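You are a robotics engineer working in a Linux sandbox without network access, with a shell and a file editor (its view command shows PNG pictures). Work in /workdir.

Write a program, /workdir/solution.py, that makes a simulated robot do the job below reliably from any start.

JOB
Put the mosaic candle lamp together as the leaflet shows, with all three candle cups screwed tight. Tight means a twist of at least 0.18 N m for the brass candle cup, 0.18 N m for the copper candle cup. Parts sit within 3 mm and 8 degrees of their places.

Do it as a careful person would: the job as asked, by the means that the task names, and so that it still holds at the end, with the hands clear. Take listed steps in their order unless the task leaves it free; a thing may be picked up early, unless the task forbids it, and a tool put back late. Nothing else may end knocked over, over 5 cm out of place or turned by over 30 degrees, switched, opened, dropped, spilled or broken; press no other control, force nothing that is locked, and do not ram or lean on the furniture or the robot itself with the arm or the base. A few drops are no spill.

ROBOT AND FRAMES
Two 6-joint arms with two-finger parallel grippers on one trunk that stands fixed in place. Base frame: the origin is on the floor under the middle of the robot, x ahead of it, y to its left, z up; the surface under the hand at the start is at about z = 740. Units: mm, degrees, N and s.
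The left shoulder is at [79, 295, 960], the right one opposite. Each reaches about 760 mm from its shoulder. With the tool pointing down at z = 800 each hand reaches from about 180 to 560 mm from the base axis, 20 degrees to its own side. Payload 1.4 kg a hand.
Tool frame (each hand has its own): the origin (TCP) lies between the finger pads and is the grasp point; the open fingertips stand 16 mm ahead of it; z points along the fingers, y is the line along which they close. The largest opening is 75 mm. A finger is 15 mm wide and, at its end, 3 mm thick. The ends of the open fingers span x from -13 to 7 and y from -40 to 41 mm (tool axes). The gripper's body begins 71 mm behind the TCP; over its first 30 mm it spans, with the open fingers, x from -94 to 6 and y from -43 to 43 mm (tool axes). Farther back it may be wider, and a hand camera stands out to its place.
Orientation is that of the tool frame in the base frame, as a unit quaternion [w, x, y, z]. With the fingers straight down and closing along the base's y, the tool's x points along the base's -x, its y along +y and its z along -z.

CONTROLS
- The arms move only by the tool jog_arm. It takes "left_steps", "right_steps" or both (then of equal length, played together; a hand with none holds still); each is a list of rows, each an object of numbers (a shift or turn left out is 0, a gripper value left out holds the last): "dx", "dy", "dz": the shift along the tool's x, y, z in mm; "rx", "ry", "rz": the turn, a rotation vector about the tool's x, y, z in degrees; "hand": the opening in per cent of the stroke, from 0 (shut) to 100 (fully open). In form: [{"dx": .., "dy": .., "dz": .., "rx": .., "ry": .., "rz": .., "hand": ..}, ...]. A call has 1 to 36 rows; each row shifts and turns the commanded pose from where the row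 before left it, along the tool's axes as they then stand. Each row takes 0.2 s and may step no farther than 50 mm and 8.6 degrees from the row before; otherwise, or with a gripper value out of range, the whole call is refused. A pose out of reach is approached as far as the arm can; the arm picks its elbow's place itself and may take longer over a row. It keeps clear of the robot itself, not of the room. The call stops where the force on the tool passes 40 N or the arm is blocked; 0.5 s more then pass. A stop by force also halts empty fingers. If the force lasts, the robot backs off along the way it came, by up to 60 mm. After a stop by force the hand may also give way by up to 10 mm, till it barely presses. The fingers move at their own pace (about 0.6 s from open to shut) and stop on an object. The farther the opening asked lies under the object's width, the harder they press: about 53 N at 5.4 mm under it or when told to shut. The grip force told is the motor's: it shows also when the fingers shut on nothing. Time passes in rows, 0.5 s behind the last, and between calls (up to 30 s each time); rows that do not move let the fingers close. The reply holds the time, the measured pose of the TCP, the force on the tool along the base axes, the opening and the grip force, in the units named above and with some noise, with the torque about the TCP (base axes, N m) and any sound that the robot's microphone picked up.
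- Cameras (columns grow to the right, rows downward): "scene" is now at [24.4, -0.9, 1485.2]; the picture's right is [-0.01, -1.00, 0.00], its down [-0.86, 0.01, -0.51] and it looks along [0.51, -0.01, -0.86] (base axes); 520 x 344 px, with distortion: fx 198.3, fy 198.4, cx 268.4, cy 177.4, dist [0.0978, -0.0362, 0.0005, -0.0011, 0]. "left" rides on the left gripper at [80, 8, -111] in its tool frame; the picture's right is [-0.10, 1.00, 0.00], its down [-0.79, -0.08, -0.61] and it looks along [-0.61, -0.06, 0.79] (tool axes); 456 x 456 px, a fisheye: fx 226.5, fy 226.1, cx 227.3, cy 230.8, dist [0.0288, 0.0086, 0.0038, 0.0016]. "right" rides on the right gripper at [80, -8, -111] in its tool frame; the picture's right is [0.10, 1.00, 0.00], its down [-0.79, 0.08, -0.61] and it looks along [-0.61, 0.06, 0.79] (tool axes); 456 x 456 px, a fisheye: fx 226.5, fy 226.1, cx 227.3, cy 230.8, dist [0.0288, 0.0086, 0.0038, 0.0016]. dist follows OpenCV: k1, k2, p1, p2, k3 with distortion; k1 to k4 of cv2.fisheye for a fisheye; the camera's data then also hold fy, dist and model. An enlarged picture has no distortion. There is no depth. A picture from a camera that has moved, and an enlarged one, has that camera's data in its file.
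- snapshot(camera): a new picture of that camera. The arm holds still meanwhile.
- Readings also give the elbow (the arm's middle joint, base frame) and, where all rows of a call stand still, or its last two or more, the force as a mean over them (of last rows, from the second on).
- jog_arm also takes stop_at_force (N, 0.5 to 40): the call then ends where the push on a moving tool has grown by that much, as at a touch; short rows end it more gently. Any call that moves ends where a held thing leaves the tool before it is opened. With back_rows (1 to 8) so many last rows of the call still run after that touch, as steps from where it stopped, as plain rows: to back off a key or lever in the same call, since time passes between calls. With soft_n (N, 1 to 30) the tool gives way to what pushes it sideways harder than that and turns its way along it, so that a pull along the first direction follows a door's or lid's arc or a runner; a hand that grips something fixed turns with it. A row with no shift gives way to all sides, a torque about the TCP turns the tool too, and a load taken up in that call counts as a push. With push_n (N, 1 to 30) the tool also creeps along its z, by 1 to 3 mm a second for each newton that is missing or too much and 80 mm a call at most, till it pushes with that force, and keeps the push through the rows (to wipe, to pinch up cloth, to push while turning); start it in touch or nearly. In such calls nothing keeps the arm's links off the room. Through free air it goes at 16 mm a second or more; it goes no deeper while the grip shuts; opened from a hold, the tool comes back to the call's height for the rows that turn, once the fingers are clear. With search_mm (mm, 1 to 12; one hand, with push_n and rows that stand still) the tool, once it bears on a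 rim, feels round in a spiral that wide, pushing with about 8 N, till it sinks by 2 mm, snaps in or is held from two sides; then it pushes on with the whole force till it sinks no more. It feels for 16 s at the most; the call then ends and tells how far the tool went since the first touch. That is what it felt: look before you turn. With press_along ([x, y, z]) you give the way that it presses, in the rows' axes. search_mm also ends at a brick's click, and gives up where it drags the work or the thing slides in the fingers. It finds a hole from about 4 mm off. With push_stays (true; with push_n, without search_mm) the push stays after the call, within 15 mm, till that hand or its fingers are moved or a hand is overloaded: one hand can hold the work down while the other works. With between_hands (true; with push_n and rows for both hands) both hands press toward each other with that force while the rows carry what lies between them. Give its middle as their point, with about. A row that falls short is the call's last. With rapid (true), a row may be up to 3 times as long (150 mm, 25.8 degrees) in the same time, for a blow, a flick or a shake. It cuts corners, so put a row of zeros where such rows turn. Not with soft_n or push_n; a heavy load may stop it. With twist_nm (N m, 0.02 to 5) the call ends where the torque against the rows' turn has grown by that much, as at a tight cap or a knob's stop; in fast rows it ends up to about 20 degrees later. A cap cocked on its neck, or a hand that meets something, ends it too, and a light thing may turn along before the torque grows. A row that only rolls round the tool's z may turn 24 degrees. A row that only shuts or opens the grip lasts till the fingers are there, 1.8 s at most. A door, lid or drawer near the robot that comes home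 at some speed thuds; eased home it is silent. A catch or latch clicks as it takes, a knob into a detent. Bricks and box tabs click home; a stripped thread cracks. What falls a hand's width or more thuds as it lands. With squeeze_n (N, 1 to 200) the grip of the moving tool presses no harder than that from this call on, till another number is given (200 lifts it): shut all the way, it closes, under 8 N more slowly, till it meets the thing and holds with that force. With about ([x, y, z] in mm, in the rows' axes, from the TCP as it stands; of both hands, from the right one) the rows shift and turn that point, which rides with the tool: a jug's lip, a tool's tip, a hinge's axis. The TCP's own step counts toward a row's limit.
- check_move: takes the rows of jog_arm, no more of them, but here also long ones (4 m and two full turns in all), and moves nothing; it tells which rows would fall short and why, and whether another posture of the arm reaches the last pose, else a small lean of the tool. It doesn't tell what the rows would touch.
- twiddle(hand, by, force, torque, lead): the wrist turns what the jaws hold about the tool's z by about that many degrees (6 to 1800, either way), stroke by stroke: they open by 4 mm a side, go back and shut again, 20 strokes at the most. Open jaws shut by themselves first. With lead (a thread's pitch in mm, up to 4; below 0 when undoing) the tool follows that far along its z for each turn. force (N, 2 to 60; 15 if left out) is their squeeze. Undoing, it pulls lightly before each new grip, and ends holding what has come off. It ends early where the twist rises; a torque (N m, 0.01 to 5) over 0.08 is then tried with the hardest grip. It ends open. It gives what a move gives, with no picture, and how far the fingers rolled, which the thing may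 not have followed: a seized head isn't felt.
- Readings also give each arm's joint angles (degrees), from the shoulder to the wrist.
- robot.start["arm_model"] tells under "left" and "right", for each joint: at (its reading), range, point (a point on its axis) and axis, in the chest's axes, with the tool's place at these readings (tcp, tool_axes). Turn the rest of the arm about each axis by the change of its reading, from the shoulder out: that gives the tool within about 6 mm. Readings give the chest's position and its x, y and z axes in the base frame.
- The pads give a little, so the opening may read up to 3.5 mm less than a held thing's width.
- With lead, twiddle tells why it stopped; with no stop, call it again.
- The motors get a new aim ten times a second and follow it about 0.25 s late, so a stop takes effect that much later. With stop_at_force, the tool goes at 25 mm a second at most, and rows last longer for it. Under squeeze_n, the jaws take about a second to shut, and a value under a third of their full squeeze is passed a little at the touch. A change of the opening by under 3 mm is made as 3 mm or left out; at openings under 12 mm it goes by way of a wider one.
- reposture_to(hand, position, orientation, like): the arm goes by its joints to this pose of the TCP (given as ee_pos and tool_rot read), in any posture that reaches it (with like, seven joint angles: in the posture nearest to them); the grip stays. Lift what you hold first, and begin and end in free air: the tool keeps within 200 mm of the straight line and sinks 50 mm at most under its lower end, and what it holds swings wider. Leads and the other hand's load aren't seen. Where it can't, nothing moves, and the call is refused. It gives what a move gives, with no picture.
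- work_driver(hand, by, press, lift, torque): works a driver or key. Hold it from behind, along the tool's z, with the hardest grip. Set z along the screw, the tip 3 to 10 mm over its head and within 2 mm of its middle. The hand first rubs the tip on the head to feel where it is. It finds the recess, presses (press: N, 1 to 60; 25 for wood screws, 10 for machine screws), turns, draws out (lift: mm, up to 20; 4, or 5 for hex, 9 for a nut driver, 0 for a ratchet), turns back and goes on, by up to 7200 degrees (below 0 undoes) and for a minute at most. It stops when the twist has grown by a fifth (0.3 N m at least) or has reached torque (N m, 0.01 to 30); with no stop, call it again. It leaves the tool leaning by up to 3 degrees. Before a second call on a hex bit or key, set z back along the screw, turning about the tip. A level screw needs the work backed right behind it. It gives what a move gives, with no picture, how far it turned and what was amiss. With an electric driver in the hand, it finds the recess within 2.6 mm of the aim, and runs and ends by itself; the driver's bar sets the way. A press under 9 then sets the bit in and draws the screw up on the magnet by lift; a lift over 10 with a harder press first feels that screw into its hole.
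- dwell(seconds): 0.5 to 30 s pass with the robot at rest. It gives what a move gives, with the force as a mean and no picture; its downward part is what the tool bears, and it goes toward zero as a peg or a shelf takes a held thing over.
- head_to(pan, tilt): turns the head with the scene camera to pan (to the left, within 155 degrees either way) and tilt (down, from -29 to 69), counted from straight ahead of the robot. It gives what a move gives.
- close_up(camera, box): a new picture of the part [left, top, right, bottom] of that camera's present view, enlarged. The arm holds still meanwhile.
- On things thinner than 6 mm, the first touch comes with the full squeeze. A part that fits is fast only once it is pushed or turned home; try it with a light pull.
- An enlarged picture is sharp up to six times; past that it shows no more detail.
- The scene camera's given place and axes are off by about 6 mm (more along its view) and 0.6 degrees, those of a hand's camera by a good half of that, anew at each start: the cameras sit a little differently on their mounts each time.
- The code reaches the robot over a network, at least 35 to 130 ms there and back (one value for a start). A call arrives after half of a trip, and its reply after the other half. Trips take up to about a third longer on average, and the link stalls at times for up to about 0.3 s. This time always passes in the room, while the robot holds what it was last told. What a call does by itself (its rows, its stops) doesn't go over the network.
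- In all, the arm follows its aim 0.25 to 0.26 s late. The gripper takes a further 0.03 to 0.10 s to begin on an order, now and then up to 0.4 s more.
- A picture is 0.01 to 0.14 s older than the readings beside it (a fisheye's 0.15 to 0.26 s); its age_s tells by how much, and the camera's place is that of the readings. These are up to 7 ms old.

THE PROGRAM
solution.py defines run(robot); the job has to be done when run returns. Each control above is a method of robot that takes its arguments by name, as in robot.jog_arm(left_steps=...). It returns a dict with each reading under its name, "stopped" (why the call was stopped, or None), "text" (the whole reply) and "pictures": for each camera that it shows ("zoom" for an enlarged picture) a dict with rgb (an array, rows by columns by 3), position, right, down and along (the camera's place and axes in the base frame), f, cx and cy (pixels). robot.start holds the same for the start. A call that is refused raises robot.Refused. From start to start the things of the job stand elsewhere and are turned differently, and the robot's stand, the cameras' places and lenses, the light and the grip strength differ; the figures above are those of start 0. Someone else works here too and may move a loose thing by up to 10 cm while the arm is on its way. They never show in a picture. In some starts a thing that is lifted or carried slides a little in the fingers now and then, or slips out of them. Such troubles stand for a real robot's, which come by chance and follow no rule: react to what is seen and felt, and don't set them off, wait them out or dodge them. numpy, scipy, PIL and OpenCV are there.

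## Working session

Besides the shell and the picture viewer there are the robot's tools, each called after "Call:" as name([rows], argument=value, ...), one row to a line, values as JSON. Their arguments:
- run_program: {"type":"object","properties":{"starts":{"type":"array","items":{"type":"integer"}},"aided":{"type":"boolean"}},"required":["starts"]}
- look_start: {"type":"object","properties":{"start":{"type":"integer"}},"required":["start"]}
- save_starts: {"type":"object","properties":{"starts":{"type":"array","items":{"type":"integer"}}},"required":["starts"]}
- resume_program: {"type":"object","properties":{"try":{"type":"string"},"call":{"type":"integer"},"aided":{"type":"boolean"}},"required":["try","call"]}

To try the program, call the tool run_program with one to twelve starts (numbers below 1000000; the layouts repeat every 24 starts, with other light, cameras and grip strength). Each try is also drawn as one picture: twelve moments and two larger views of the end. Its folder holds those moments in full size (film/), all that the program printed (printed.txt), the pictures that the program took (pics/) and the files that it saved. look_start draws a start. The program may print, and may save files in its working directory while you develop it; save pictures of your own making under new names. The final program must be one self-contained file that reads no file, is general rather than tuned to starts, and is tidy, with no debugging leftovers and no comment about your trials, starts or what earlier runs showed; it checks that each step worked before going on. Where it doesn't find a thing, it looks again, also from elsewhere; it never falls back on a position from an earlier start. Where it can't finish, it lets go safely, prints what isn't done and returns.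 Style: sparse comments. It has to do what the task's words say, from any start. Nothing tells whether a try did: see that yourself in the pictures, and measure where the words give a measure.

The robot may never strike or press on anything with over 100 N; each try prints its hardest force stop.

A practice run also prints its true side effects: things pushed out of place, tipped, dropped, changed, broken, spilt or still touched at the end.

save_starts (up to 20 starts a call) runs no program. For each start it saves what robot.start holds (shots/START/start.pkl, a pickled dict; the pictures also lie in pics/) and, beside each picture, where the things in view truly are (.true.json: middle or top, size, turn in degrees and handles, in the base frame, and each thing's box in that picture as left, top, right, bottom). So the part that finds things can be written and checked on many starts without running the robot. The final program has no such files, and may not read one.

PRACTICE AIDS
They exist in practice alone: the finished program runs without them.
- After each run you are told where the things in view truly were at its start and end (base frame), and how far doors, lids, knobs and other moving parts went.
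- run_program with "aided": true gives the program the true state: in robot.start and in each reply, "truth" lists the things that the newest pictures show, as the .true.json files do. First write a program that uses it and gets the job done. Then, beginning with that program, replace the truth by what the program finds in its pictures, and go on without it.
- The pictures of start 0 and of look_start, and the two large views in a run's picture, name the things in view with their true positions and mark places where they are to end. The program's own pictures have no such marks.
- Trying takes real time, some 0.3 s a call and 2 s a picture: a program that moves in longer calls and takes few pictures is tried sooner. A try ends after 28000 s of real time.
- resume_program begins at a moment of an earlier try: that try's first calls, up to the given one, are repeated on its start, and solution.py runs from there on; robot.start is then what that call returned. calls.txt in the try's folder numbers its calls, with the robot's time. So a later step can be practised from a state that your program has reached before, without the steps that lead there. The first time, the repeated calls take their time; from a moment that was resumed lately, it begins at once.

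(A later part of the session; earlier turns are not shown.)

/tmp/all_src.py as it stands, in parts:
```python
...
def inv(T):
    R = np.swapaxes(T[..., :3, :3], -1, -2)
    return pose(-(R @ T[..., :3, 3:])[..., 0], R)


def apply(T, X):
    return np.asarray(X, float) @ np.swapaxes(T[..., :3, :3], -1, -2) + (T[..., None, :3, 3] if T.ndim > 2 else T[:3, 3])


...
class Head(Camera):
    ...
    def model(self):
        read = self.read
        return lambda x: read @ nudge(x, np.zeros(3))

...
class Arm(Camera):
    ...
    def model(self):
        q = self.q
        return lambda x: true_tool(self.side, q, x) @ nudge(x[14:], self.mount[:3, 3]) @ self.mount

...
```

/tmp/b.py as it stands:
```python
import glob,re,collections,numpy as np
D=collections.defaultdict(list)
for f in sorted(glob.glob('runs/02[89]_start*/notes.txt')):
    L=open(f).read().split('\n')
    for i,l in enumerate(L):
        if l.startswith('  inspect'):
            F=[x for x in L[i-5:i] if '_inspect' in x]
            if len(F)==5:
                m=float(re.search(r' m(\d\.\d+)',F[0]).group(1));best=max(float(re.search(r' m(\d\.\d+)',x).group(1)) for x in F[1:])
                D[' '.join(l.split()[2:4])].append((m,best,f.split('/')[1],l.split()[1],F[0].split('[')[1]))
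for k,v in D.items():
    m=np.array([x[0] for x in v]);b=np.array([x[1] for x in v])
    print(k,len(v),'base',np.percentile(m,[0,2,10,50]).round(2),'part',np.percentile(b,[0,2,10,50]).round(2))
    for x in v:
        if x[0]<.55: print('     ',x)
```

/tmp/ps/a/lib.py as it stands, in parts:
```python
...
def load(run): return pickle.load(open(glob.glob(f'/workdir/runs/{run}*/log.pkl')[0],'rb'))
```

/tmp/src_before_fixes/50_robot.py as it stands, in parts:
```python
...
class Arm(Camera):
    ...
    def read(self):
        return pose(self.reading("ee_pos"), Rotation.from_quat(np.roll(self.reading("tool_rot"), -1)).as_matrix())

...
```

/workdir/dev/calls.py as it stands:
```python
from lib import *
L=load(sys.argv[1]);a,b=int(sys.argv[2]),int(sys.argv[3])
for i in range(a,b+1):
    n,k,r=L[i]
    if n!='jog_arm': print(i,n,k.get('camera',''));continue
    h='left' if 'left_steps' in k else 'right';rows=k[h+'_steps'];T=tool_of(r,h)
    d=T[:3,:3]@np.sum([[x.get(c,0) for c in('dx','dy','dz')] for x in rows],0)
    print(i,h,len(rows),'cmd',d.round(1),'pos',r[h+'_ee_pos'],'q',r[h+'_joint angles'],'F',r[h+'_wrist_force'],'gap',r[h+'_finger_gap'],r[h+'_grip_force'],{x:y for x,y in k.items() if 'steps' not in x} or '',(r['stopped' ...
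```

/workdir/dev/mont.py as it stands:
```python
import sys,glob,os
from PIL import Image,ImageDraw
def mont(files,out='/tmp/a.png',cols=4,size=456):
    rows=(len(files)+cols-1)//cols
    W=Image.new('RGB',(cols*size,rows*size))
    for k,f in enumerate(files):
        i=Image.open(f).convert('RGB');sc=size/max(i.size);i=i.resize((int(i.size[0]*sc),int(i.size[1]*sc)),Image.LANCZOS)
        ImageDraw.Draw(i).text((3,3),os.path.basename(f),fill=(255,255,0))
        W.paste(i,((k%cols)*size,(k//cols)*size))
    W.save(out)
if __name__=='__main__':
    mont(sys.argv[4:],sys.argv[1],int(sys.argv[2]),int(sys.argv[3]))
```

```bash
cd /workdir && sed -i "s/F=\[x for x in L\[i-5:i\] if '_inspect' in x\]/F=[x for x in L[i-5:i] if '  fit' in x]/" /tmp/b.py && python3 /tmp/b.py; sed -n 612,640p runs/029_start34/notes.txt | cut -c1-170; ls runs/029_start34/fits | grep -E "^09(5|6)"; python3 dev/calls.py 029_start34 944 966
```

```text
brass bell 17 base [0.65 0.68 0.73 0.81] part [0.6  0.61 0.63 0.67]
painted ball 16 base [0.72 0.74 0.82 0.91] part [0.86 0.87 0.88 0.94]
brass bar 16 base [0.78 0.78 0.78 0.84] part [0.74 0.74 0.75 0.78]
brass column 16 base [0.67 0.68 0.72 0.78] part [0.76 0.76 0.77 0.84]
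brass pan 54 base [0.27 0.53 0.59 0.68] part [0.7  0.72 0.75 0.84]
      (0.27, 0.78, '028_start13', '450', '-0.25  0.06 -1.44 -0.76 -0.15 -0.18]')
      (0.53, 0.78, '029_start27', '399', ' 1.01 -0.16 -0.34 -0.27  0.1   0.02]')
brass cup 251 base [0.43 0.62 0.71 0.82] part [0.13 0.76 0.8  0.88]
      (0.43, 0.95, '029_start34', '961', '-0.44  1.72 -3.54  0.88  0.48  0.25]')
copper cup 118 base [0.64 0.65 0.69 0.8 ] part [0.78 0.8  0.83 0.9 ]
white candle 39 base [0.59 0.61 0.69 0.77] part [0.85 0.86 0.9  0.95]
blue shade 26 base [0.66 0.68 0.72 0.84] part [0.74 0.78 0.82 0.86]
red shade 13 base [0.64 0.64 0.66 0.73] part [0.86 0.86 0.87 0.91]
  fit 0935_379_<genexpr> brass cup m0.99 n 242 s4 [ 0.25 -0.01  0.04 -0.12  0.03 -0.  ]
  seat True gap 25.7 mid [-0.43  0.94  8.42] lean 0.4
  fit 0936_380_<genexpr> brass bar m0.74 n 386 s14 [-9.07 -3.29 -0.47  0.07  0.02 -2.13]
  fit 0939_381_<genexpr> brass bar m0.74 n 345 s6 [-1.39  0.93 -0.82 -0.   -0.03  0.04]
  fit 0940_382_<genexpr> brass cup m0.93 n 243 s4 [ 2.02  0.   -0.12  0.06  0.18  0.  ]
  seat True gap 25.7 mid [ 1.44 -0.26  8.44] lean 0.4
  fit 0943_383_<genexpr> brass bar m0.78 n 349 s6 [-1.62  0.54  0.24 -0.   -0.03 -0.04]
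  fit 0944_384_<genexpr> brass cup m0.96 n 244 s4 [-0.14  0.08 -0.11  0.03 -0.05 -0.  ]
  seat True gap 25.7 mid [ 1.2  -0.25  8.54] lean 0.2
  fit 0946_385_<genexpr> brass bar m0.77 n 364 s6 [-0.55  0.39  0.1  -0.01 -0.03 -0.01]
  fit 0947_386_<genexpr> brass cup m0.94 n 244 s4 [ 0.08 -0.03 -0.02  0.04 -0.    0.  ]
  seat True gap 25.7 mid [ 1.34 -0.22  8.56] lean 0.1
  lower 960 2.0/0.8 2.0/0.7 2.0/1.8 2.0/2.7 2.0/2.5 2.0/3.3 2.0/0.3 2.0/2.2 2.0/1.8 2.0/1.0 2.0/1.1 2.0/1.3 -2.8/-0.5 left 0.8 miss [ 2.    0.88  0.83  0.16 -0.87  0.05] 
  fit 0961_387_inspect brass cup m0.43 n 301 s7 [-0.44  1.72 -3.54  0.88  0.48  0.25]
  fit 0961_388_<genexpr> brass cup m0.95 n 134 s4 [-0.02  1.65  2.    0.11 -1.05  0.  ]
  fit 0961_389_<genexpr> brass cup m0.94 n 134 s4 [ 0.16  1.62 -2.86  0.12 -1.04  0.  ]
  fit 0961_390_<genexpr> brass cup m0.93 n 135 s4 [ 0.32  1.56 -7.7   0.09 -1.01  0.  ]
  fit 0961_391_<genexpr> brass cup m0.37 n 148 s4 [ 1.02 -0.08 -0.71 -2.69 -0.17  0.  ]
  inspect 961 brass cup (array([ 1.6, -0.1,  2. ]), 1.1)
  fit 0964_392_<genexpr> brass bar m0.73 n 337 s6 [ 4.79  0.12 -0.25 -0.01 -0.11  0.  ]
  fit 0965_393_<genexpr> brass bar m0.79 n 200 s32 [5.34 0.25 0.21 0.03 0.   3.42]
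  fit 0966_394_inspect brass cup m0.81 n 329 s7 [-0.13 -0.17  0.02  0.38 -0.09  0.08]
  fit 0966_395_<genexpr> brass cup m0.18 n 185 s4 [-1.59 -1.97  0.01  1.51 -0.45  0.  ]
  fit 0966_396_<genexpr> brass cup m0.29 n 193 s4 [ 0.02  1.01  0.78 -0.44 -1.29 -0.02]
  fit 0966_397_<genexpr> brass cup m0.31 n 197 s4 [ 0.97  0.57 -1.42 -0.32 -0.9  -0.01]
  fit 0966_398_<genexpr> brass cup m0.31 n 205 s4 [-3.08 -1.33  0.79  0.3  -0.3  -0.02]
  inspect 966 brass cup None
  fit 0968_399_<genexpr> brass bar m0.59 n 413 s7 [ 2.96 -1.69  0.65 -0.05 -0.05  0.62]
  fit 0969_400_inspect brass cup m0.68 n 389 s7 [ 2.56 -0.34 -0.69  0.41 -0.65  0.87]
0961_387_inspect.jpg
0961_388_<genexpr>.jpg
0961_389_<genexpr>.jpg
0961_390_<genexpr>.jpg
0961_391_<genexpr>.jpg
0964_392_<genexpr>.jpg
0965_393_<genexpr>.jpg
0966_394_inspect.jpg
0966_395_<genexpr>.jpg
0966_396_<genexpr>.jpg
0966_397_<genexpr>.jpg
0966_398_<genexpr>.jpg
0968_399_<genexpr>.jpg
0969_400_inspect.jpg
0969_401_<genexpr>.jpg
0969_402_<genexpr>.jpg
0969_403_<genexpr>.jpg
0969_404_<genexpr>.jpg
944 close_up right
945 right 2 cmd [ 1.1 -1.6  1.1] pos [272.2, -37.8, 909.1] q [57.3, 12.3, 0.0, 106.9, 56.6, 87.5, -87.1] F [2.4, 2.4, -1.1] gap 25.7 58.9  
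946 close_up right
947 close_up right
948 right 3 cmd [ 2.4  0.3 -2. ] pos [274.5, -38.0, 908.5] q [56.9, 12.5, 0.0, 106.9, 56.2, 87.5, -87.1] F [-0.6, -1.0, -0.1] gap 25.7 58.2  
949 right 3 cmd [-2.1  0.9 -2.1] pos [273.2, -36.5, 907.8] q [57.2, 12.6, 0.0, 106.9, 56.1, 87.5, -87.1] F [-0.1, -0.3, 0.2] gap 25.7 58.3  
950 right 3 cmd [-0.8 -0.6 -2.1] pos [272.3, -36.6, 905.9] q [57.4, 12.9, 0.0, 106.9, 56.1, 87.5, -87.2] F [0.5, 0.4, 0.0] gap 25.7 58.5  
951 right 3 cmd [ 0.1 -0.5 -2. ] pos [271.3, -38.1, 903.2] q [57.4, 12.9, 0.0, 107.6, 55.7, 87.5, -87.1] F [0.3, -0.9, -0.3] gap 25.7 58.4  
952 right 3 cmd [ 1.1  1.  -1.9] pos [272.5, -36.9, 900.7] q [57.3, 13.4, 0.0, 107.6, 55.2, 87.6, -87.1] F [0.9, -0.5, 0.0] gap 25.7 59.2  
953 right 3 cmd [-0.2 -0.1 -2. ] pos [271.2, -37.9, 897.4] q [57.5, 13.2, 0.0, 108.6, 54.2, 87.7, -87.1] F [0.4, 0.3, 0.7] gap 25.7 58.6  
954 right 3 cmd [ 1.1  0.9 -2. ] pos [272.0, -38.3, 897.1] q [57.4, 13.3, 0.0, 108.6, 54.2, 87.7, -87.1] F [0.0, -2.6, 0.4] gap 25.7 58.4  
955 right 3 cmd [ 0.3  1.3 -1.9] pos [272.6, -37.3, 894.8] q [57.5, 13.8, 0.0, 108.5, 54.0, 88.0, -87.1] F [-0.1, -1.0, 2.2] gap 25.7 58.4  
956 right 3 cmd [-0.3  0.3 -1.8] pos [274.2, -37.7, 893.1] q [57.3, 13.7, 0.0, 109.1, 53.0, 88.2, -87.1] F [0.8, 0.2, 2.1] gap 25.7 58.3  
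957 right 3 cmd [-1.9  0.7 -1.9] pos [273.9, -37.2, 892.1] q [57.4, 13.7, 0.0, 109.3, 52.6, 88.2, -87.1] F [0.1, 0.0, 3.5] gap 25.7 58.2  
958 right 3 cmd [-1.6  0.3 -2. ] pos [274.3, -36.9, 891.1] q [57.3, 13.7, 0.0, 109.6, 52.2, 88.1, -87.0] F [0.7, -1.3, 4.9] gap 25.7 58.7  
959 right 3 cmd [-2. -0. -2.] pos [274.2, -36.5, 889.8] q [57.5, 13.7, 0.0, 109.9, 51.7, 88.3, -87.0] F [2.3, 0.4, 8.4] gap 25.7 57.8  
960 right 2 cmd [-0.1  0.   2.8] pos [274.3, -36.0, 890.3] q [57.5, 13.7, 0.0, 109.8, 51.7, 88.3, -86.9] F [0.9, -1.0, 5.4] gap 25.7 58.6  
961 close_up right
962 right 3 cmd [0. 0. 0.] pos [269.8, -32.9, 889.0] q [57.5, 13.7, 0.0, 109.9, 51.6, 86.4, -86.9] F [0.7, 0.6, 0.6] gap 41.7 0.1  
963 right 5 cmd [ 0.2 -0.3 30.4] pos [271.1, -33.1, 917.4] q [57.3, 12.0, 0.0, 105.2, 57.8, 86.4, -87.1] F [0.1, 0.4, -0.6] gap 41.7 0.1  
964 close_up right
965 close_up right
966 close_up right
```

```bash
cd /workdir && python3 dev/mont.py /tmp/m.png 3 520 runs/029_start34/fits/0946_385* runs/029_start34/fits/0961_387* runs/029_start34/fits/0961_388* runs/029_start34/fits/0964_392* runs/029_start34/fits/0969_400* runs/028_start13/fits/0450_*inspect*; cat dev/replay.py dev/smoke.py; cat > /tmp/c.py <<'EOF'
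import glob,re,collections,numpy as np
for f in sorted(glob.glob('runs/02[789]_start*/notes.txt')):
    L=open(f).read().split('\n')
    for i,l in enumerate(L):
        if l.startswith('  inspect') and ' cup' in l and (L[i-6].startswith('  lower') or L[i-6].startswith('  seek')):
            print(f.split('/')[1],l[10:].replace('array',''),'|',L[i-5].split('cup')[1][:55],'|',L[i-6].split('left')[-1])
EOF
python3 /tmp/c.py
```

```text
"""Replays a run offline with the run's own snapshot of the source."""
import sys,re,glob,os,pickle
RUN=glob.glob('/workdir/runs/%s*'%sys.argv[1])[0]
SNAP=re.search(r"insert\(0,'(.*)'\)",open(RUN+'/solution.py').read())[1]
sys.path.insert(0,SNAP)
from lib import *
import lib
class End(BaseException): pass
class Player:
    class Refused(Exception): pass
    def __init__(s,at=0,stop=10**9):
        s.log=pickle.load(open(RUN+'/log.pkl','rb'));s.i=at;s.stop=stop;s.start=s.log[0][2]
        files=sorted((f for f in glob.glob(RUN+'/pics/*.png') if not os.path.basename(f).startswith('000')),key=lambda f:int(os.path.basename(f).split('_')[0]))
        idx=[i for i,x in enumerate(s.log) if i and x[2].get('pictures')];assert len(idx)==len(files),(len(idx),len(files));s.file=dict(zip(idx,files))
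    def reply(s,i):
        r=dict(s.log[i][2]);r['pictures']={c:{**v,'rgb':cv2.imread(s.file[i])[...,::-1].copy()} for c,v in r.get('pictures',{}).items()};return r
    def __getattr__(s,n):
        def f(**k):
            s.i+=1
            if s.i>=min(len(s.log),s.stop): raise End
            assert s.log[s.i][0]==n,(s.i,n,s.log[s.i][0])
            return s.reply(s.i)
        return f
def job_at(state=None,stop=10**9):
    if state is None: p=Player(0,stop);return p,Job(Rig(p))
    job,at=pickle.load(open(RUN+'/state_%s.pkl'%state,'rb'));p=job.rig.robot=Player(at,stop);return p,job
def play(job):
    try: job.assemble()
    except (End,Trouble) as e: print('end',job.rig.robot.i,repr(e))
def tw(v): return np.r_[v[:3],deg(v[3:])].round(2)
"""Replays a run with the CURRENT source, as far as the calls agree in kind."""
import sys,re,glob,os,pickle
sys.path.insert(0,'/workdir/dev')
from lib import *
RUN=glob.glob('/workdir/runs/%s*'%sys.argv[1])[0]
src=open('/workdir/dev/replay.py').read()
exec(src[src.index('class End'):])
p,job=job_at(None,int(sys.argv[2]))
try: play(job)
except AssertionError as e: print('diverged',e,job.done)
027_start2 817 brass cup (([0.4, 0.1, 4.3]), 0.6) |  m0.90 n 167 s7 [-0.13 -0.23 -4.15 -0.64  0.71  0.31] |  -0.1 miss [ 0.18  0.56 -0.11  0.44 -0.08 -0.12] F [-0.9, 1.1, 4.2]
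027_start2 920 brass cup (([-0. , -0.5,  3.3]), 0.1) |  m0.78 n 284 s7 [ 0.63 -0.65 -2.58  1.32  0.21  0.87] |  -0.3 miss [ 1.4  -0.9  -0.27 -0.29 -0.47 -0.23] F [-1.7, -2.3, 6.5]
027_start2 1111 copper cup (([0.1, 0.1, 3.4]), 0.0) |  m0.79 n 397 s7 [ 0.73  0.62 -1.08  0.16  0.05 -0.  ] |  1.4 miss [ 0.24  0.21  1.39  0.12 -0.13 -0.14] F [-3.9, 1.5, 8.0]
027_start4 837 brass cup (([-0.4,  0. ,  2.9]), 1.5) |  m0.81 n 247 s7 [-0.28  0.32 -3.37 -1.21  0.15  0.21] |  -1.4 miss [-0.13  1.13 -1.4   0.37 -0.06 -0.14] F [1.0, 1.5, 3.8]
027_start4 972 brass cup (([-0.1,  0.2,  3. ]), 1.6) |  m0.85 n 259 s7 [-1.3   0.28 -1.66  0.01 -0.8  -0.26] |  0.2 miss [-0.98 -0.58  0.17  0.01  0.37 -0.12] F [-0.1, -3.5, 9.6]
027_start4 1156 copper cup (([ 0.4, -0.6,  4.2]), 0.3) |  m0.80 n 420 s7 [-0.27 -0.09 -0.89 -0.02  0.17 -0.  ] |  2.3 miss [ 0.26  0.02  2.29  0.03 -0.27 -0.07] F [-0.5, -0.6, 4.2]
027_start5 829 brass cup (([-0.1,  0.3,  3.1]), 1.5) |  m0.81 n 272 s7 [-0.49 -0.67 -1.98 -0.1  -0.21 -0.39] |  0.7 miss [-0.66  0.56  0.68  0.03  0.06 -0.22] F [0.4, 3.0, 4.4]
027_start5 978 brass cup (([-0. ,  0.6,  2.9]), 0.9) |  m0.84 n 255 s7 [-0.6   0.31 -2.06 -0.06 -0.47 -1.43] |  0.2 miss [-0.35 -0.1   0.2   0.09 -0.04 -0.11] F [1.6, -1.2, 4.5]
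027_start5 1179 copper cup (([-0.2,  0.8,  3.3]), 0.2) |  m0.75 n 416 s7 [ 0.   -0.11  0.52 -0.07  0.1   0.  ] |  3.1 miss [-0.2   0.04  3.11 -0.13 -0.16 -0.05] F [-1.0, 1.1, -2.7]
027_start7 731 brass cup (([-0.7, -0. ,  3.1]), 0.3) |  m0.91 n 261 s7 [ 0.07 -0.08 -2.64 -1.04  0.71 -0.25] |  -1.0 miss [-0.36  0.19 -1.02  0.03 -0.14 -0.25] F [1.0, 1.6, 3.5]
027_start7 893 brass cup (([-0.6, -0.7,  3.4]), 0.2) |  m0.82 n 263 s7 [-0.53  0.91 -2.02  0.1  -0.49 -0.54] |  0.5 miss [-0.4  -0.21  0.54 -0.32 -0.06 -0.27] F [-1.1, -1.6, 7.4]
027_start7 992 copper cup (([-0.4,  0.4,  3.8]), 0.3) |  m0.90 n 482 s7 [ 0.91  0.63 -0.35  0.04 -0.13  0.  ] |  3.1 miss [ 0.03  0.37  3.09 -0.06  0.14 -0.11] F [-2.9, 3.0, -1.5]
027_start8 840 brass cup (([0. , 0.4, 3.1]), 0.8) |  m0.84 n 248 s7 [-0.46 -0.34 -3.01 -0.76  0.37  0.36] |  0.2 miss [-0.67  0.79  0.22  0.14 -0.05 -0.21] F [1.3, 2.2, 4.7]
027_start8 966 brass cup (([-0.1,  0.6,  2.9]), 0.7) |  m0.86 n 261 s7 [-0.16  0.18 -2.94  1.75  0.04  0.16] |  -0.3 miss [-0.78 -0.63 -0.34 -0.14  0.31  0.04] F [-1.4, -2.2, 6.2]
027_start8 1140 copper cup (([0.3, 0.4, 3.5]), 0.2) |  m0.85 n 351 s7 [-0.19  0.12 -0.79  0.06  0.14 -0.  ] |  2.5 miss [-0.75  0.66  2.46  0.33  0.47 -0.03] F [-2.5, -1.8, 3.6]
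028_start0 802 brass cup (([-1.3,  0.1,  7.6]), 3.0) |  m0.80 n 255 s7 [-0.16  0.59 -6.54 -2.72  1.4   0.31] |  -0.2 miss [-0.28  0.34 -0.2   0.08  0.13  0.04] F [-0.4, 3.3, 2.1]
028_start0 815 brass cup (([-1.1,  3.8,  8.5]), 2.8) |  m0.81 n 255 s7 [ 3.21  0.48 -7.14 -2.39  1.57 -1.15] |  0.6 miss [-0.38  0.54  0.64  0.04 -0.02  0.2 ] F [-0.5, 0.3, 5.5]
028_start0 817 brass cup (([ 0.7, -0.2,  2.1]), 0.7) |  m0.79 n 256 s7 [ 3.07  0.15 -6.73 -2.49  2.27 -1.34] |  -5.3 miss [ 4.46  1.09 -5.28 -0.52  0.3   1.05] F [-0.1, 0.9, 3.3]
028_start0 1027 brass cup (([-0.2,  0.1,  2.9]), 0.6) |  m0.79 n 280 s7 [-0.14 -0.57 -1.65 -0.11 -0.38  0.05] |  0.6 miss [-1.51 -0.67  0.62 -0.12  0.    0.16] F [0.1, -2.2, 7.3]
028_start0 1205 copper cup (([ 0.8, -0.4,  3.3]), 0.2) |  m0.84 n 464 s7 [ 0.01 -0.38 -1.   -0.16 -0.04  0.  ] |  1.7 miss [ 0.53  0.19  1.71  0.12 -0.17  0.  ] F [-2.0, -1.1, 1.5]
028_start1 731 brass cup (([0.3, 0.1, 3.1]), 0.5) |  m0.84 n 236 s7 [-1.45 -0.7  -1.55 -0.24  0.07  0.51] |  0.5 miss [-0.93  0.76  0.49  0.16  0.13 -0.07] F [0.8, 2.2, 3.3]
028_start1 899 brass cup (([-0.1,  0.1,  3.2]), 1.3) |  m0.87 n 269 s7 [ 0.13 -0.26 -1.72  0.24 -0.72  0.1 ] |  0.9 miss [ 0.07 -0.81  0.87  0.37  0.12 -0.  ] F [-0.9, -2.7, 0.0]
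028_start1 1040 copper cup (([-0.1, -1. ,  3.8]), 0.5) |  m0.76 n 460 s7 [-1.63  1.1  -0.51  0.03 -0.18  0.  ] |  3.3 miss [ 0.32  0.07  3.3  -0.21 -0.11  0.16] F [0.6, -1.2, 0.2]
028_start11 669 brass cup (([0. , 0.3, 3. ]), 0.7) |  m0.85 n 301 s7 [-0.99  0.04 -3.23 -0.93 -0.56  0.85] |  -0.7 miss [-2.11 -0.07 -0.7  -0.04  0.57 -0.41] F [0.6, 1.0, 7.2]
028_start11 811 brass cup (([ 0.4, -0.3,  3.5]), 0.2) |  m0.76 n 280 s7 [ 2.46  0.55 -2.72  0.87  0.38  1.2 ] |  -0.2 miss [ 1.8   1.34 -0.18  0.39 -0.74  0.07] F [1.2, -2.2, 5.6]
028_start11 953 copper cup (([-0.4, -0.2,  4.1]), 0.2) |  m0.77 n 438 s7 [-0.54 -0.32 -1.14 -0.13  0.27 -0.  ] |  2.3 miss [ 0.56  0.7   2.3   0.06 -0.09  0.12] F [-2.1, 1.0, 2.3]
028_start12 698 brass cup (([ 0.7, -0.6,  3.1]), 0.4) |  m0.71 n 297 s7 [ 0.84  0.25 -2.73 -1.33  0.2  -0.14] |  -0.1 miss [ 0.8   1.38 -0.1   0.23 -0.44  0.02] F [1.1, 0.3, 6.0]
028_start12 862 brass cup (([-0.8, -0.5,  3.2]), 0.2) |  m0.85 n 240 s7 [ 0.18  0.49 -3.61  1.36  0.25  0.41] |  -0.2 miss [ 0.65 -0.73 -0.2  -0.23 -0.46  0.1 ] F [-0.5, -2.7, 6.0]
028_start12 1006 copper cup (([-0.1, -0.2,  3.4]), 0.1) |  m0.83 n 400 s7 [-1.03  0.56 -0.34  0.1   0.05 -0.  ] |  2.8 miss [ 0.23 -0.29  2.77  0.14 -0.05  0.01] F [-0.2, -1.8, 0.0]
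028_start13 639 brass cup (([ 1.2, -0.2,  4.2]), 1.1) |  m0.84 n 174 s7 [-0.51  0.76 -5.34 -0.97  1.07  0.04] |  -1.3 miss [ 1.01  1.58 -1.29  0.31  0.11  0.25] F [-1.5, 1.4, 2.9]
028_start13 807 brass cup (([-0.3, -0.8,  3.5]), 0.1) |  m0.87 n 263 s7 [ 1.34 -0.11 -0.02  0.41  0.   -0.06] |  1.8 miss [ 0.77 -1.6   1.84 -0.17  0.03 -0.44] F [-1.6, -2.9, 1.4]
028_start13 969 copper cup (([ 0.3, -0.5,  3.8]), 0.2) |  m0.81 n 402 s7 [ 0.4   0.85 -0.38  0.   -0.09  0.  ] |  2.8 miss [ 0.71  0.13  2.83 -0.25 -0.22  0.02] F [-0.4, -1.9, 0.5]
028_start6 680 brass cup (([ 0.7, -0.6,  1.8]), 0.8) |  m0.79 n 279 s7 [-0.18  0.31 -3.23 -0.68  0.45 -0.42] |  -1.1 miss [-0.37  0.14 -1.13  0.07  0.35 -0.18] F [-0.4, 2.6, 6.4]
028_start6 855 brass cup (([0. , 0.5, 3.3]), 1.2) |  m0.83 n 254 s7 [-0.52  0.31 -3.28  0.8  -0.39 -1.24] |  0.0 miss [-0.06 -0.85  0.03 -0.12 -0.11  0.22] F [1.1, -2.9, 7.7]
028_start6 1025 copper cup (([-0.1, -0.2,  3.6]), 0.2) |  m0.71 n 431 s7 [-0.7  -0.68  0.1  -0.05  0.01  0.  ] |  2.4 miss [ 0.13 -0.04  2.44  0.1  -0.05 -0.01] F [0.5, 0.2, 5.8]
028_start9 643 brass cup (([0.9, 0.1, 3.9]), 0.7) |  m0.88 n 224 s7 [-0.55 -1.05 -3.93 -0.84  0.88  0.7 ] |  -0.5 miss [ 0.17  0.48 -0.54  0.11 -0.12  0.1 ] F [0.7, 1.3, 3.9]
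028_start9 777 brass cup (([-0.5,  0.1,  2.8]), 0.3) |  m0.81 n 278 s7 [-0.14  0.08 -1.73  0.57 -0.3  -1.06] |  0.2 miss [-1.41 -0.22  0.19  0.04  0.44 -0.07] F [-1.8, -2.4, 5.1]
028_start9 908 copper cup (([ 0.6, -0.1,  4. ]), 0.3) |  m0.83 n 406 s7 [-0.16 -0.08 -0.54  0.13  0.07 -0.  ] |  2.3 miss [ 0.93  0.46  2.26  0.16 -0.5   0.32] F [-1.9, 2.4, 2.1]
029_start14 651 brass cup (([-0.6,  0.5,  3.1]), 0.6) |  m0.87 n 246 s7 [ 0.52  0.88 -3.49 -1.03 -0.07  0.46] |  -0.7 miss [-0.5  -0.03 -0.73 -0.17  0.05 -0.07] F [-1.0, 1.6, 7.2]
029_start14 812 brass cup (([0.1, 0. , 3.8]), 1.1) |  m0.82 n 225 s7 [ 1.03 -0.01 -4.4   0.54  0.8  -0.68] |  -0.8 miss [ 1.75 -1.25 -0.76 -0.46 -0.32 -0.39] F [-0.9, -0.8, 5.6]
029_start14 980 copper cup (([ 0.2, -0.3,  3.8]), 0.2) |  m0.83 n 432 s7 [-0.58  0.47 -0.59 -0.02  0.08 -0.  ] |  3.3 miss [-0.26  0.44  3.27  0.16 -0.09 -0.06] F [-0.3, -0.2, 0.5]
029_start15 658 brass cup (([-0.5, -0.1,  3.1]), 0.9) |  m0.82 n 241 s7 [-0.04 -1.51 -4.3  -2.11  0.83  0.02] |  -1.3 miss [ 0.66  0.1  -1.31 -0.13 -0.42 -0.1 ] F [4.3, 1.7, 4.8]
029_start15 786 brass cup (([ 0.4, -0.4,  3.1]), 1.2) |  m0.85 n 255 s7 [-0.31 -0.54 -1.59  0.55  0.27  0.06] |  1.4 miss [-0.   -0.37  1.43 -0.25 -0.49 -0.17] F [-2.3, -1.7, 2.8]
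029_start15 959 copper cup (([-0.2,  0. ,  3.5]), 0.2) |  m0.87 n 383 s7 [-0.22 -0.34 -0.76 -0.09 -0.02  0.  ] |  2.0 miss [-1.41 -0.91  1.97 -0.27  0.24 -0.1 ] F [-1.3, 1.3, 3.0]
029_start16 610 brass cup (([-0.4,  0.1,  3. ]), 1.7) |  m0.86 n 266 s7 [-0.25  0.54 -3.65 -1.33  0.28  0.45] |  -1.7 miss [-0.49  1.37 -1.71  0.06 -0.06 -0.25] F [1.1, 1.3, 4.9]
029_start16 776 brass cup (([-0.6,  0.4,  2.9]), 0.1) |  m0.83 n 281 s7 [-1.28  0.59 -1.69  1.05  0.07 -0.24] |  -0.0 miss [-0.51 -1.27 -0.02 -0.39 -0.22  0.09] F [-1.4, -1.8, 3.6]
029_start16 939 copper cup (([-0. , -0.2,  4. ]), 0.1) |  m0.80 n 474 s7 [-0.17  0.33  0.3   0.05 -0.09  0.  ] |  2.7 miss [ 0.06 -0.09  2.75 -0.22 -0.02 -0.05] F [-1.5, -0.4, 0.1]
029_start17 682 brass cup (([-0.2, -0.2,  2.8]), 0.5) |  m0.78 n 259 s7 [ 0.49  1.1  -1.34 -0.16 -0.03 -0.37] |  0.5 miss [-0.02  0.27  0.54 -0.02  0.09  0.01] F [-0.7, 1.0, 4.9]
029_start17 878 brass cup (([ 0.3, -0.3,  3.1]), 1.1) |  m0.89 n 237 s7 [-0.03  1.13 -3.12  0.58  0.74 -0.99] |  0.5 miss [ 0.79 -0.28  0.45  0.02 -0.31  0.02] F [0.1, 1.1, 4.8]
029_start17 1045 copper cup (([-0.4, -0.6,  3.2]), 0.3) |  m0.80 n 415 s7 [ 0.14 -0.29 -0.85  0.14 -0.03  0.  ] |  1.4 miss [ 0.6  -0.26  1.37  0.16 -0.38 -0.09] F [-1.8, -1.7, 2.9]
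029_start19 797 brass cup (([ 1. , -0.1,  3.3]), 0.3) |  m0.89 n 172 s7 [-0.7  -0.2  -2.55 -0.97  0.49  0.43] |  0.1 miss [ 0.04  0.77  0.14  0.01 -0.55  0.13] F [1.5, -0.6, 2.6]
029_start19 974 brass cup (([-0.4,  0.7,  2.8]), 0.4) |  m0.74 n 287 s7 [-1.04  0.61 -1.15  0.22 -0.37 -0.59] |  0.5 miss [-1.88  0.23  0.5   0.11  0.6   0.14] F [-1.6, -2.4, 7.7]
029_start19 1150 copper cup (([ 0.2, -0. ,  3.7]), 0.1) |  m0.79 n 448 s7 [ 0.38 -0.   -0.57 -0.08 -0.12 -0.  ] |  2.8 miss [ 1.03 -0.35  2.83 -0.32 -0.29 -0.04] F [-1.8, -3.5, -1.2]
029_start27 550 brass cup (([0.1, 0.3, 2.8]), 0.6) |  m0.84 n 243 s7 [ 0.21  0.46 -1.72 -0.22  0.19 -0.14] |  -0.1 miss [-0.28  0.16 -0.11  0.17  0.15  0.02] F [0.4, 1.6, 3.9]
029_start27 721 brass cup (([-0.4, -0. ,  3. ]), 0.2) |  m0.71 n 298 s7 [ 1.47 -0.38 -2.28  1.08  0.07  0.63] |  0.1 miss [ 1.97 -1.67  0.11 -0.4  -0.48 -0.12] F [-0.7, -0.3, 7.7]
029_start27 882 copper cup (([ 0.1, -0.4,  3.9]), 0.2) |  m0.78 n 417 s7 [-0.23  0.24 -0.29  0.15 -0.03  0.  ] |  2.7 miss [ 0.43  0.06  2.69  0.26 -0.18  0.06] F [0.3, 0.3, 2.5]
029_start34 861 brass cup (([-0.1, -0.5,  3. ]), 0.4) |  m0.81 n 269 s7 [ 0.13  0.4  -1.43 -0.99  0.11 -0.39] |  0.5 miss [ 0.11  0.35  0.48  0.28 -0.27 -0.13] F [-0.6, 0.8, 4.1]
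029_start34 961 brass cup (([ 1.6, -0.1,  2. ]), 1.1) |  m0.43 n 301 s7 [-0.44  1.72 -3.54  0.88  0.48  0.25] |  0.8 miss [ 2.    0.88  0.83  0.16 -0.87  0.05] F [0.9, -1.0, 5.4]
```

View /tmp/m.png

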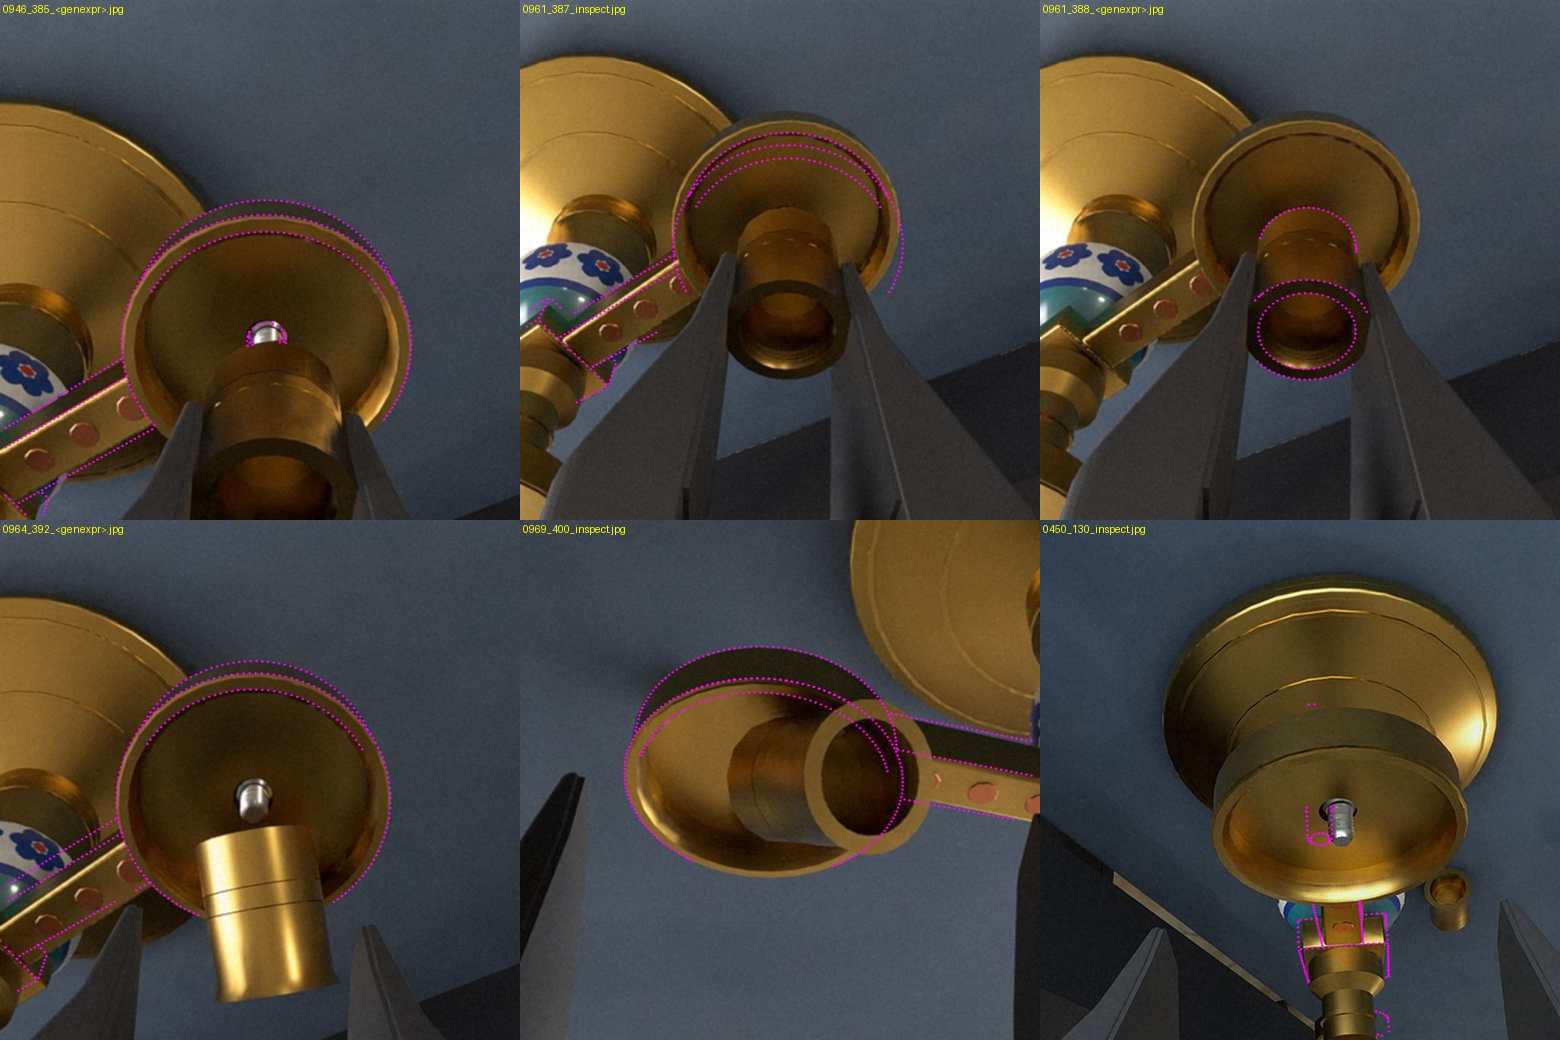

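```bash
cd /workdir && cat > /tmp/d.py <<'EOF'
import sys;sys.path.insert(0,'/workdir/dev')
from lib import *
for r in sorted(glob.glob('runs/02[89]_start*')):
    a,_=pickle.load(open(r+'/state_00u2.pkl','rb'));b,_=pickle.load(open(sorted(glob.glob(r+'/state_0[01].pkl'))[0],'rb'))
    h=a.rig.head;T0=h.model()(a.rig.belief.x[h.slot]);T1=h.model()(b.rig.belief.x[h.slot]);M=T1@inv(T0)
    X=apply(M,[650,180,740.]);e=T1[:3,3];X=e+(X-e)*(740-e[2])/(X-e)[2]
    print(r,(X-[650,180,740])[:2].round(1))
EOF
python3 /tmp/d.py; grep -n -B22 -A8 "STOP 260" runs/029_start19/notes.txt | cut -c1-330; python3 dev/calls.py 029_start19 254 281
```

```text
runs/028_start0 [ 4.6 -0.3]
runs/028_start1 [-2.4  0.6]
runs/028_start10 [2.5 2. ]
runs/028_start11 [-1.9  0.7]
runs/028_start12 [-2.6 -5.4]
runs/028_start13 [0.5 2.8]
runs/028_start6 [ 2.4 -7.6]
runs/028_start9 [4.8 0.9]
runs/029_start14 [-1.6  5.8]
runs/029_start15 [-1.8  0.6]
runs/029_start16 [-0.7  0.9]
runs/029_start17 [ 0.9 -0.1]
runs/029_start18 [ 6.1 -2.7]
runs/029_start19 [2.8 5. ]
runs/029_start27 [ 2.1 -6.4]
runs/029_start34 [-2.1 -0.8]
103-  set blue shade truth (array([1.3, 5.8, 0. ]), 145.0, 0)
104-TAKE 177 blue shade [ 519. -106.  780.] right 20/15 > 20/15 [ 380. -440.  740.] w 60 cost 15
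105-  fit 0179_61_<genexpr> blue shade m0.84 n 280 s8 [-0.42  1.3   1.24 -0.04  0.08 -0.01]
106-  fit 0183_62_<genexpr> blue shade m0.88 n 316 s6 [ 2.34 -0.48  4.13  0.08 -0.07  0.  ]
107-  fit 0186_63_<genexpr> blue shade m0.89 n 334 s6 [-0.93 -1.54  0.9  -0.03  0.21  0.01]
108-  lower 190 4.0/3.8 3.6/3.1 left 0.5 miss [ 0.47  0.29  0.45  0.06 -0.13  0.13] F [-0.6, -0.8, 0.1]
109-  took gap 59.0 truth (array([3.1, 3.9, 0. ]), -66.0, 0)
110-  fit 0193_64_<genexpr> blue shade m0.88 n 330 s4 [ 2.18  0.46  0.63  0.09 -0.11  0.03]
111-  seat True gap 59.0 mid [ 0.07 -0.29 -1.71] lean 0.3
112-  fit 0196_65_<genexpr> blue shade m0.89 n 333 s4 [-0.05  0.05  0.31  0.    0.03 -0.  ]
113-  seat True gap 59.0 mid [ 0.02 -0.24 -2.02] lean 0.8
114-  fit 0199_66_<genexpr> blue shade m0.89 n 334 s4 [ 0.01 -0.01 -0.01 -0.01 -0.01  0.  ]
115-  seat True gap 59.0 mid [ 0.31 -0.1  -1.76] lean 0.2
116-  lower 210 3.0/1.0 3.0/1.0 3.0/3.7 3.0/4.6 3.0/1.6 3.0/0.5 -3.2/-0.5 left 7.2 miss [-0.53  0.62  7.24  0.1   0.31  0.04] F [-1.6, 0.2, 4.9]
117-  fit 0213_67_<genexpr> blue shade m0.87 n 265 s11 [ 0.48 -1.25  1.6  -0.09  0.03 -0.01]
118-  set blue shade truth (array([0.3, 6.1, 0. ]), -66.0, 0)
119-TAKE 213 brass foot [ 661. -178.  826.] right 13/56 > 58/56 [290.   0. 740.] w 8 cost 10
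120-  fit 0215_68_<genexpr> brass foot m0.86 n 108 s9 [-0.37  0.49  0.37  0.03 -0.03  0.03]
121-  fit 0220_69_<genexpr> brass foot m0.83 n 119 s7 [-0.64  1.63  0.88  0.08 -0.03  0.03]
122-  fit 0222_70_<genexpr> brass foot m0.89 n 190 s7 [-0.89  1.73  1.16  0.03  0.02  0.05]
123-  lower 226 4.0/3.1 4.0/4.8 left 0.6 miss [ 0.02 -1.02  0.57  0.05  0.14 -0.21] F [-2.1, -0.4, 2.0]
124-  took gap 8.8 truth (array([ 0.2,  4.2, -0.2]), 3.0, 0)
125:   STOP 260 jog_arm stopped in row 6 (right hand): the force on the tool passed its limit at 40 N (the readings are from after the stop); the commanded pose is now the measured one
126-  fit 0263_71_<genexpr> brass foot m0.98 n 112 s16 [0.66 1.16 0.45 0.   0.   0.03]
127-  slid z0 t0 F0,2 | z2 t0 F3,-4 | z4 t0 F8,-9 | z4 t1 F9,-8 | z4 t2 F8,-9 | z4 t2 F7,-7 | z4 t2 F7,-8 | z4 t2 F6,-11 | z4 t1 F6,-11 | z3 t1 F6,-10 | z3 t1 F5,-13 | z3 t0 F5,-14 | z3 t0 F5,-12 | z4 t1 F3,-14 | z4 t1 F2,-17 | z3 t1 F1,-11 | z11 t7 F1,-18 goal [290.   0.] 48.4292157825849 is [260.21 -34.88] (array([ 1.8,  5.9, 
128-  fit 0265_72_<genexpr> brass foot m0.84 n 260 s8 [-1.81  0.99  0.59 -0.2  -0.14  0.19]
129-  fit 0266_73_square_rod  m0.88 n 313 s2 [-0.99  0.51 -0.   -0.29 -0.2   9.08]
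130-  fit 0266_74_square_rod  m0.88 n 313 s2 [-1.02  0.5  -0.   -0.29 -0.19 -0.84]
131-  fit 0266_75_square_rod  m0.88 n 313 s2 [ -1.     0.51  -0.    -0.29  -0.2  -10.76]
132-  fit 0266_76_square_rod  m0.88 n 313 s2 [ -1.     0.51  -0.    -0.29  -0.2  -20.68]
133-  fit 0266_77_square_rod  m0.69 n 314 s2 [-1.01  0.43 -0.   -0.33 -0.22  6.02]
254 right 3 cmd [-17.1   9.3  -0.1] pos [289.5, 1.4, 834.2] q [48.6, 11.3, 0.0, 149.9, -36.3, 80.9, 1.1] F [2.6, -1.1, -7.8] gap 7.7 54.0  
255 right 1 cmd [0.5 0.3 2.6] pos [287.2, 1.3, 834.8] q [48.6, 10.9, 0.0, 149.9, -35.7, 80.4, 1.2] F [1.5, 0.6, -17.4] gap 7.7 54.1  
256 right 1 cmd [ 0.7 -0.3 -2.2] pos [288.1, 0.4, 834.0] q [48.4, 11.0, 0.0, 149.9, -35.7, 80.3, 1.2] F [0.6, 0.2, -14.1] gap 7.7 54.2  
257 right 1 cmd [ 0.6  0.2 -0.6] pos [288.5, -0.1, 833.6] q [48.2, 11.1, 0.0, 149.9, -35.7, 80.2, 1.2] F [0.1, -0.9, -11.1] gap 7.7 54.4  
258 right 1 cmd [0.5 0.6 0.9] pos [287.0, 0.6, 833.5] q [48.5, 11.1, 0.0, 150.1, -36.0, 80.2, 1.2] F [0.5, -0.7, -10.6] gap 7.7 53.8  
259 right 6 cmd [-15.4 -23.3   6.7] pos [268.1, -19.8, 841.8] q [48.8, 3.2, 0.0, 149.0, -19.8, 80.5, 0.9] F [0.7, 0.8, -18.1] gap 7.7 54.1  
260 right 6 cmd [-0.8 -1.  -8.3] pos [266.5, -22.9, 837.4] q [48.6, 3.6, 0.0, 149.2, -19.3, 80.5, 0.7] F [-6.7, -11.8, 11.8] gap 7.9 54.5  stopped in row 6 (right hand): the force on the to
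261 right 3 cmd [0. 0. 0.] pos [267.7, -22.4, 837.8] q [48.6, 3.7, 0.0, 149.3, -19.9, 80.5, 0.6] F [-0.4, -0.2, 1.1] gap 22.0 0.1  
262 right 12 cmd [ -1.1  -3.7 131.2] pos [270.7, -23.6, 969.0] q [48.0, -14.5, 0.0, 130.5, 16.4, 80.3, 0.4] F [-0.1, 1.2, -1.6] gap 22.0 0.0  
263 close_up right
264 right 12 cmd [-153.4  -45.8   14.1] pos [130.6, -107.2, 940.9] q [66.7, -19.5, 0.0, 128.7, 58.0, 96.2, 42.6] F [0.4, 0.4, 0.0] gap 59.9 0.1  
265 close_up right
266 close_up right
267 right 19 cmd [-177.8 -396.7  130.5] pos [234.2, -470.7, 1047.7] q [-46.1, -12.6, 0.0, 100.1, 72.9, 89.2, 6.3] F [-0.3, 0.4, -0.7] gap 59.9 0.0  
268 left 18 cmd [ 280.2  -21.8 -249.9] pos [544.4, 358.1, 862.3] q [-19.1, 51.2, 0.0, 64.5, 63.0, 67.9, 89.2] F [-3.8, -1.1, 0.3] gap 57.1 0.0  
269 close_up left
270 snapshot left
271 left 5 cmd [  4.9   1.4 -68.8] pos [549.9, 360.0, 794.7] q [-19.1, 57.9, 0.0, 67.9, 52.8, 67.7, 89.9] F [-1.7, -1.5, 0.9] gap 57.1 0.1  
272 close_up left
273 left 3 cmd [ -0.3  -0.5 -21.1] pos [550.2, 360.3, 772.3] q [-19.3, 60.7, 0.0, 67.9, 50.3, 67.3, 89.9] F [-3.6, -1.5, 0.4] gap 57.1 0.1  
274 close_up left
275 left 3 cmd [-0.7 -0.1 -4. ] pos [551.6, 360.8, 770.6] q [-19.3, 60.8, 0.0, 68.3, 49.3, 67.3, 89.9] F [0.0, -0.4, 0.4] gap 57.1 0.0  
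276 left 3 cmd [-2.3 -0.4 -4. ] pos [548.9, 360.1, 765.7] q [-19.3, 61.0, 0.0, 69.1, 48.6, 67.3, 89.7] F [-0.6, 0.8, 1.5] gap 57.1 0.0  
277 left 3 cmd [ 0.4  0.3 -2. ] pos [549.4, 360.2, 763.9] q [-19.3, 61.4, 0.0, 68.8, 48.6, 67.3, 89.7] F [-3.6, -1.6, 1.4] gap 57.1 0.2  
278 left 4 cmd [0. 0. 0.] pos [549.6, 358.3, 764.3] q [-19.3, 61.3, 0.0, 69.2, 48.2, 66.4, 89.7] F [-1.7, -1.1, 0.2] gap 37.8 53.9 {'squeeze_n': 200} 
279 left 10 cmd [ 0.4  0.1 98.7] pos [550.2, 358.9, 856.0] q [-19.3, 53.3, 0.0, 62.5, 63.1, 66.6, 89.8] F [-0.1, 0.8, -1.2] gap 0.0 37.5  stopped in row 8 (left hand): the held thing left 
280 left 18 cmd [-242.5  115.3  274.1] pos [232.0, 481.5, 1053.1] q [-46.9, -12.6, 0.0, 99.1, 72.1, 88.8, -2.7] F [-0.3, 0.6, -0.5] gap 0.0 37.6  
281 head_to 
```

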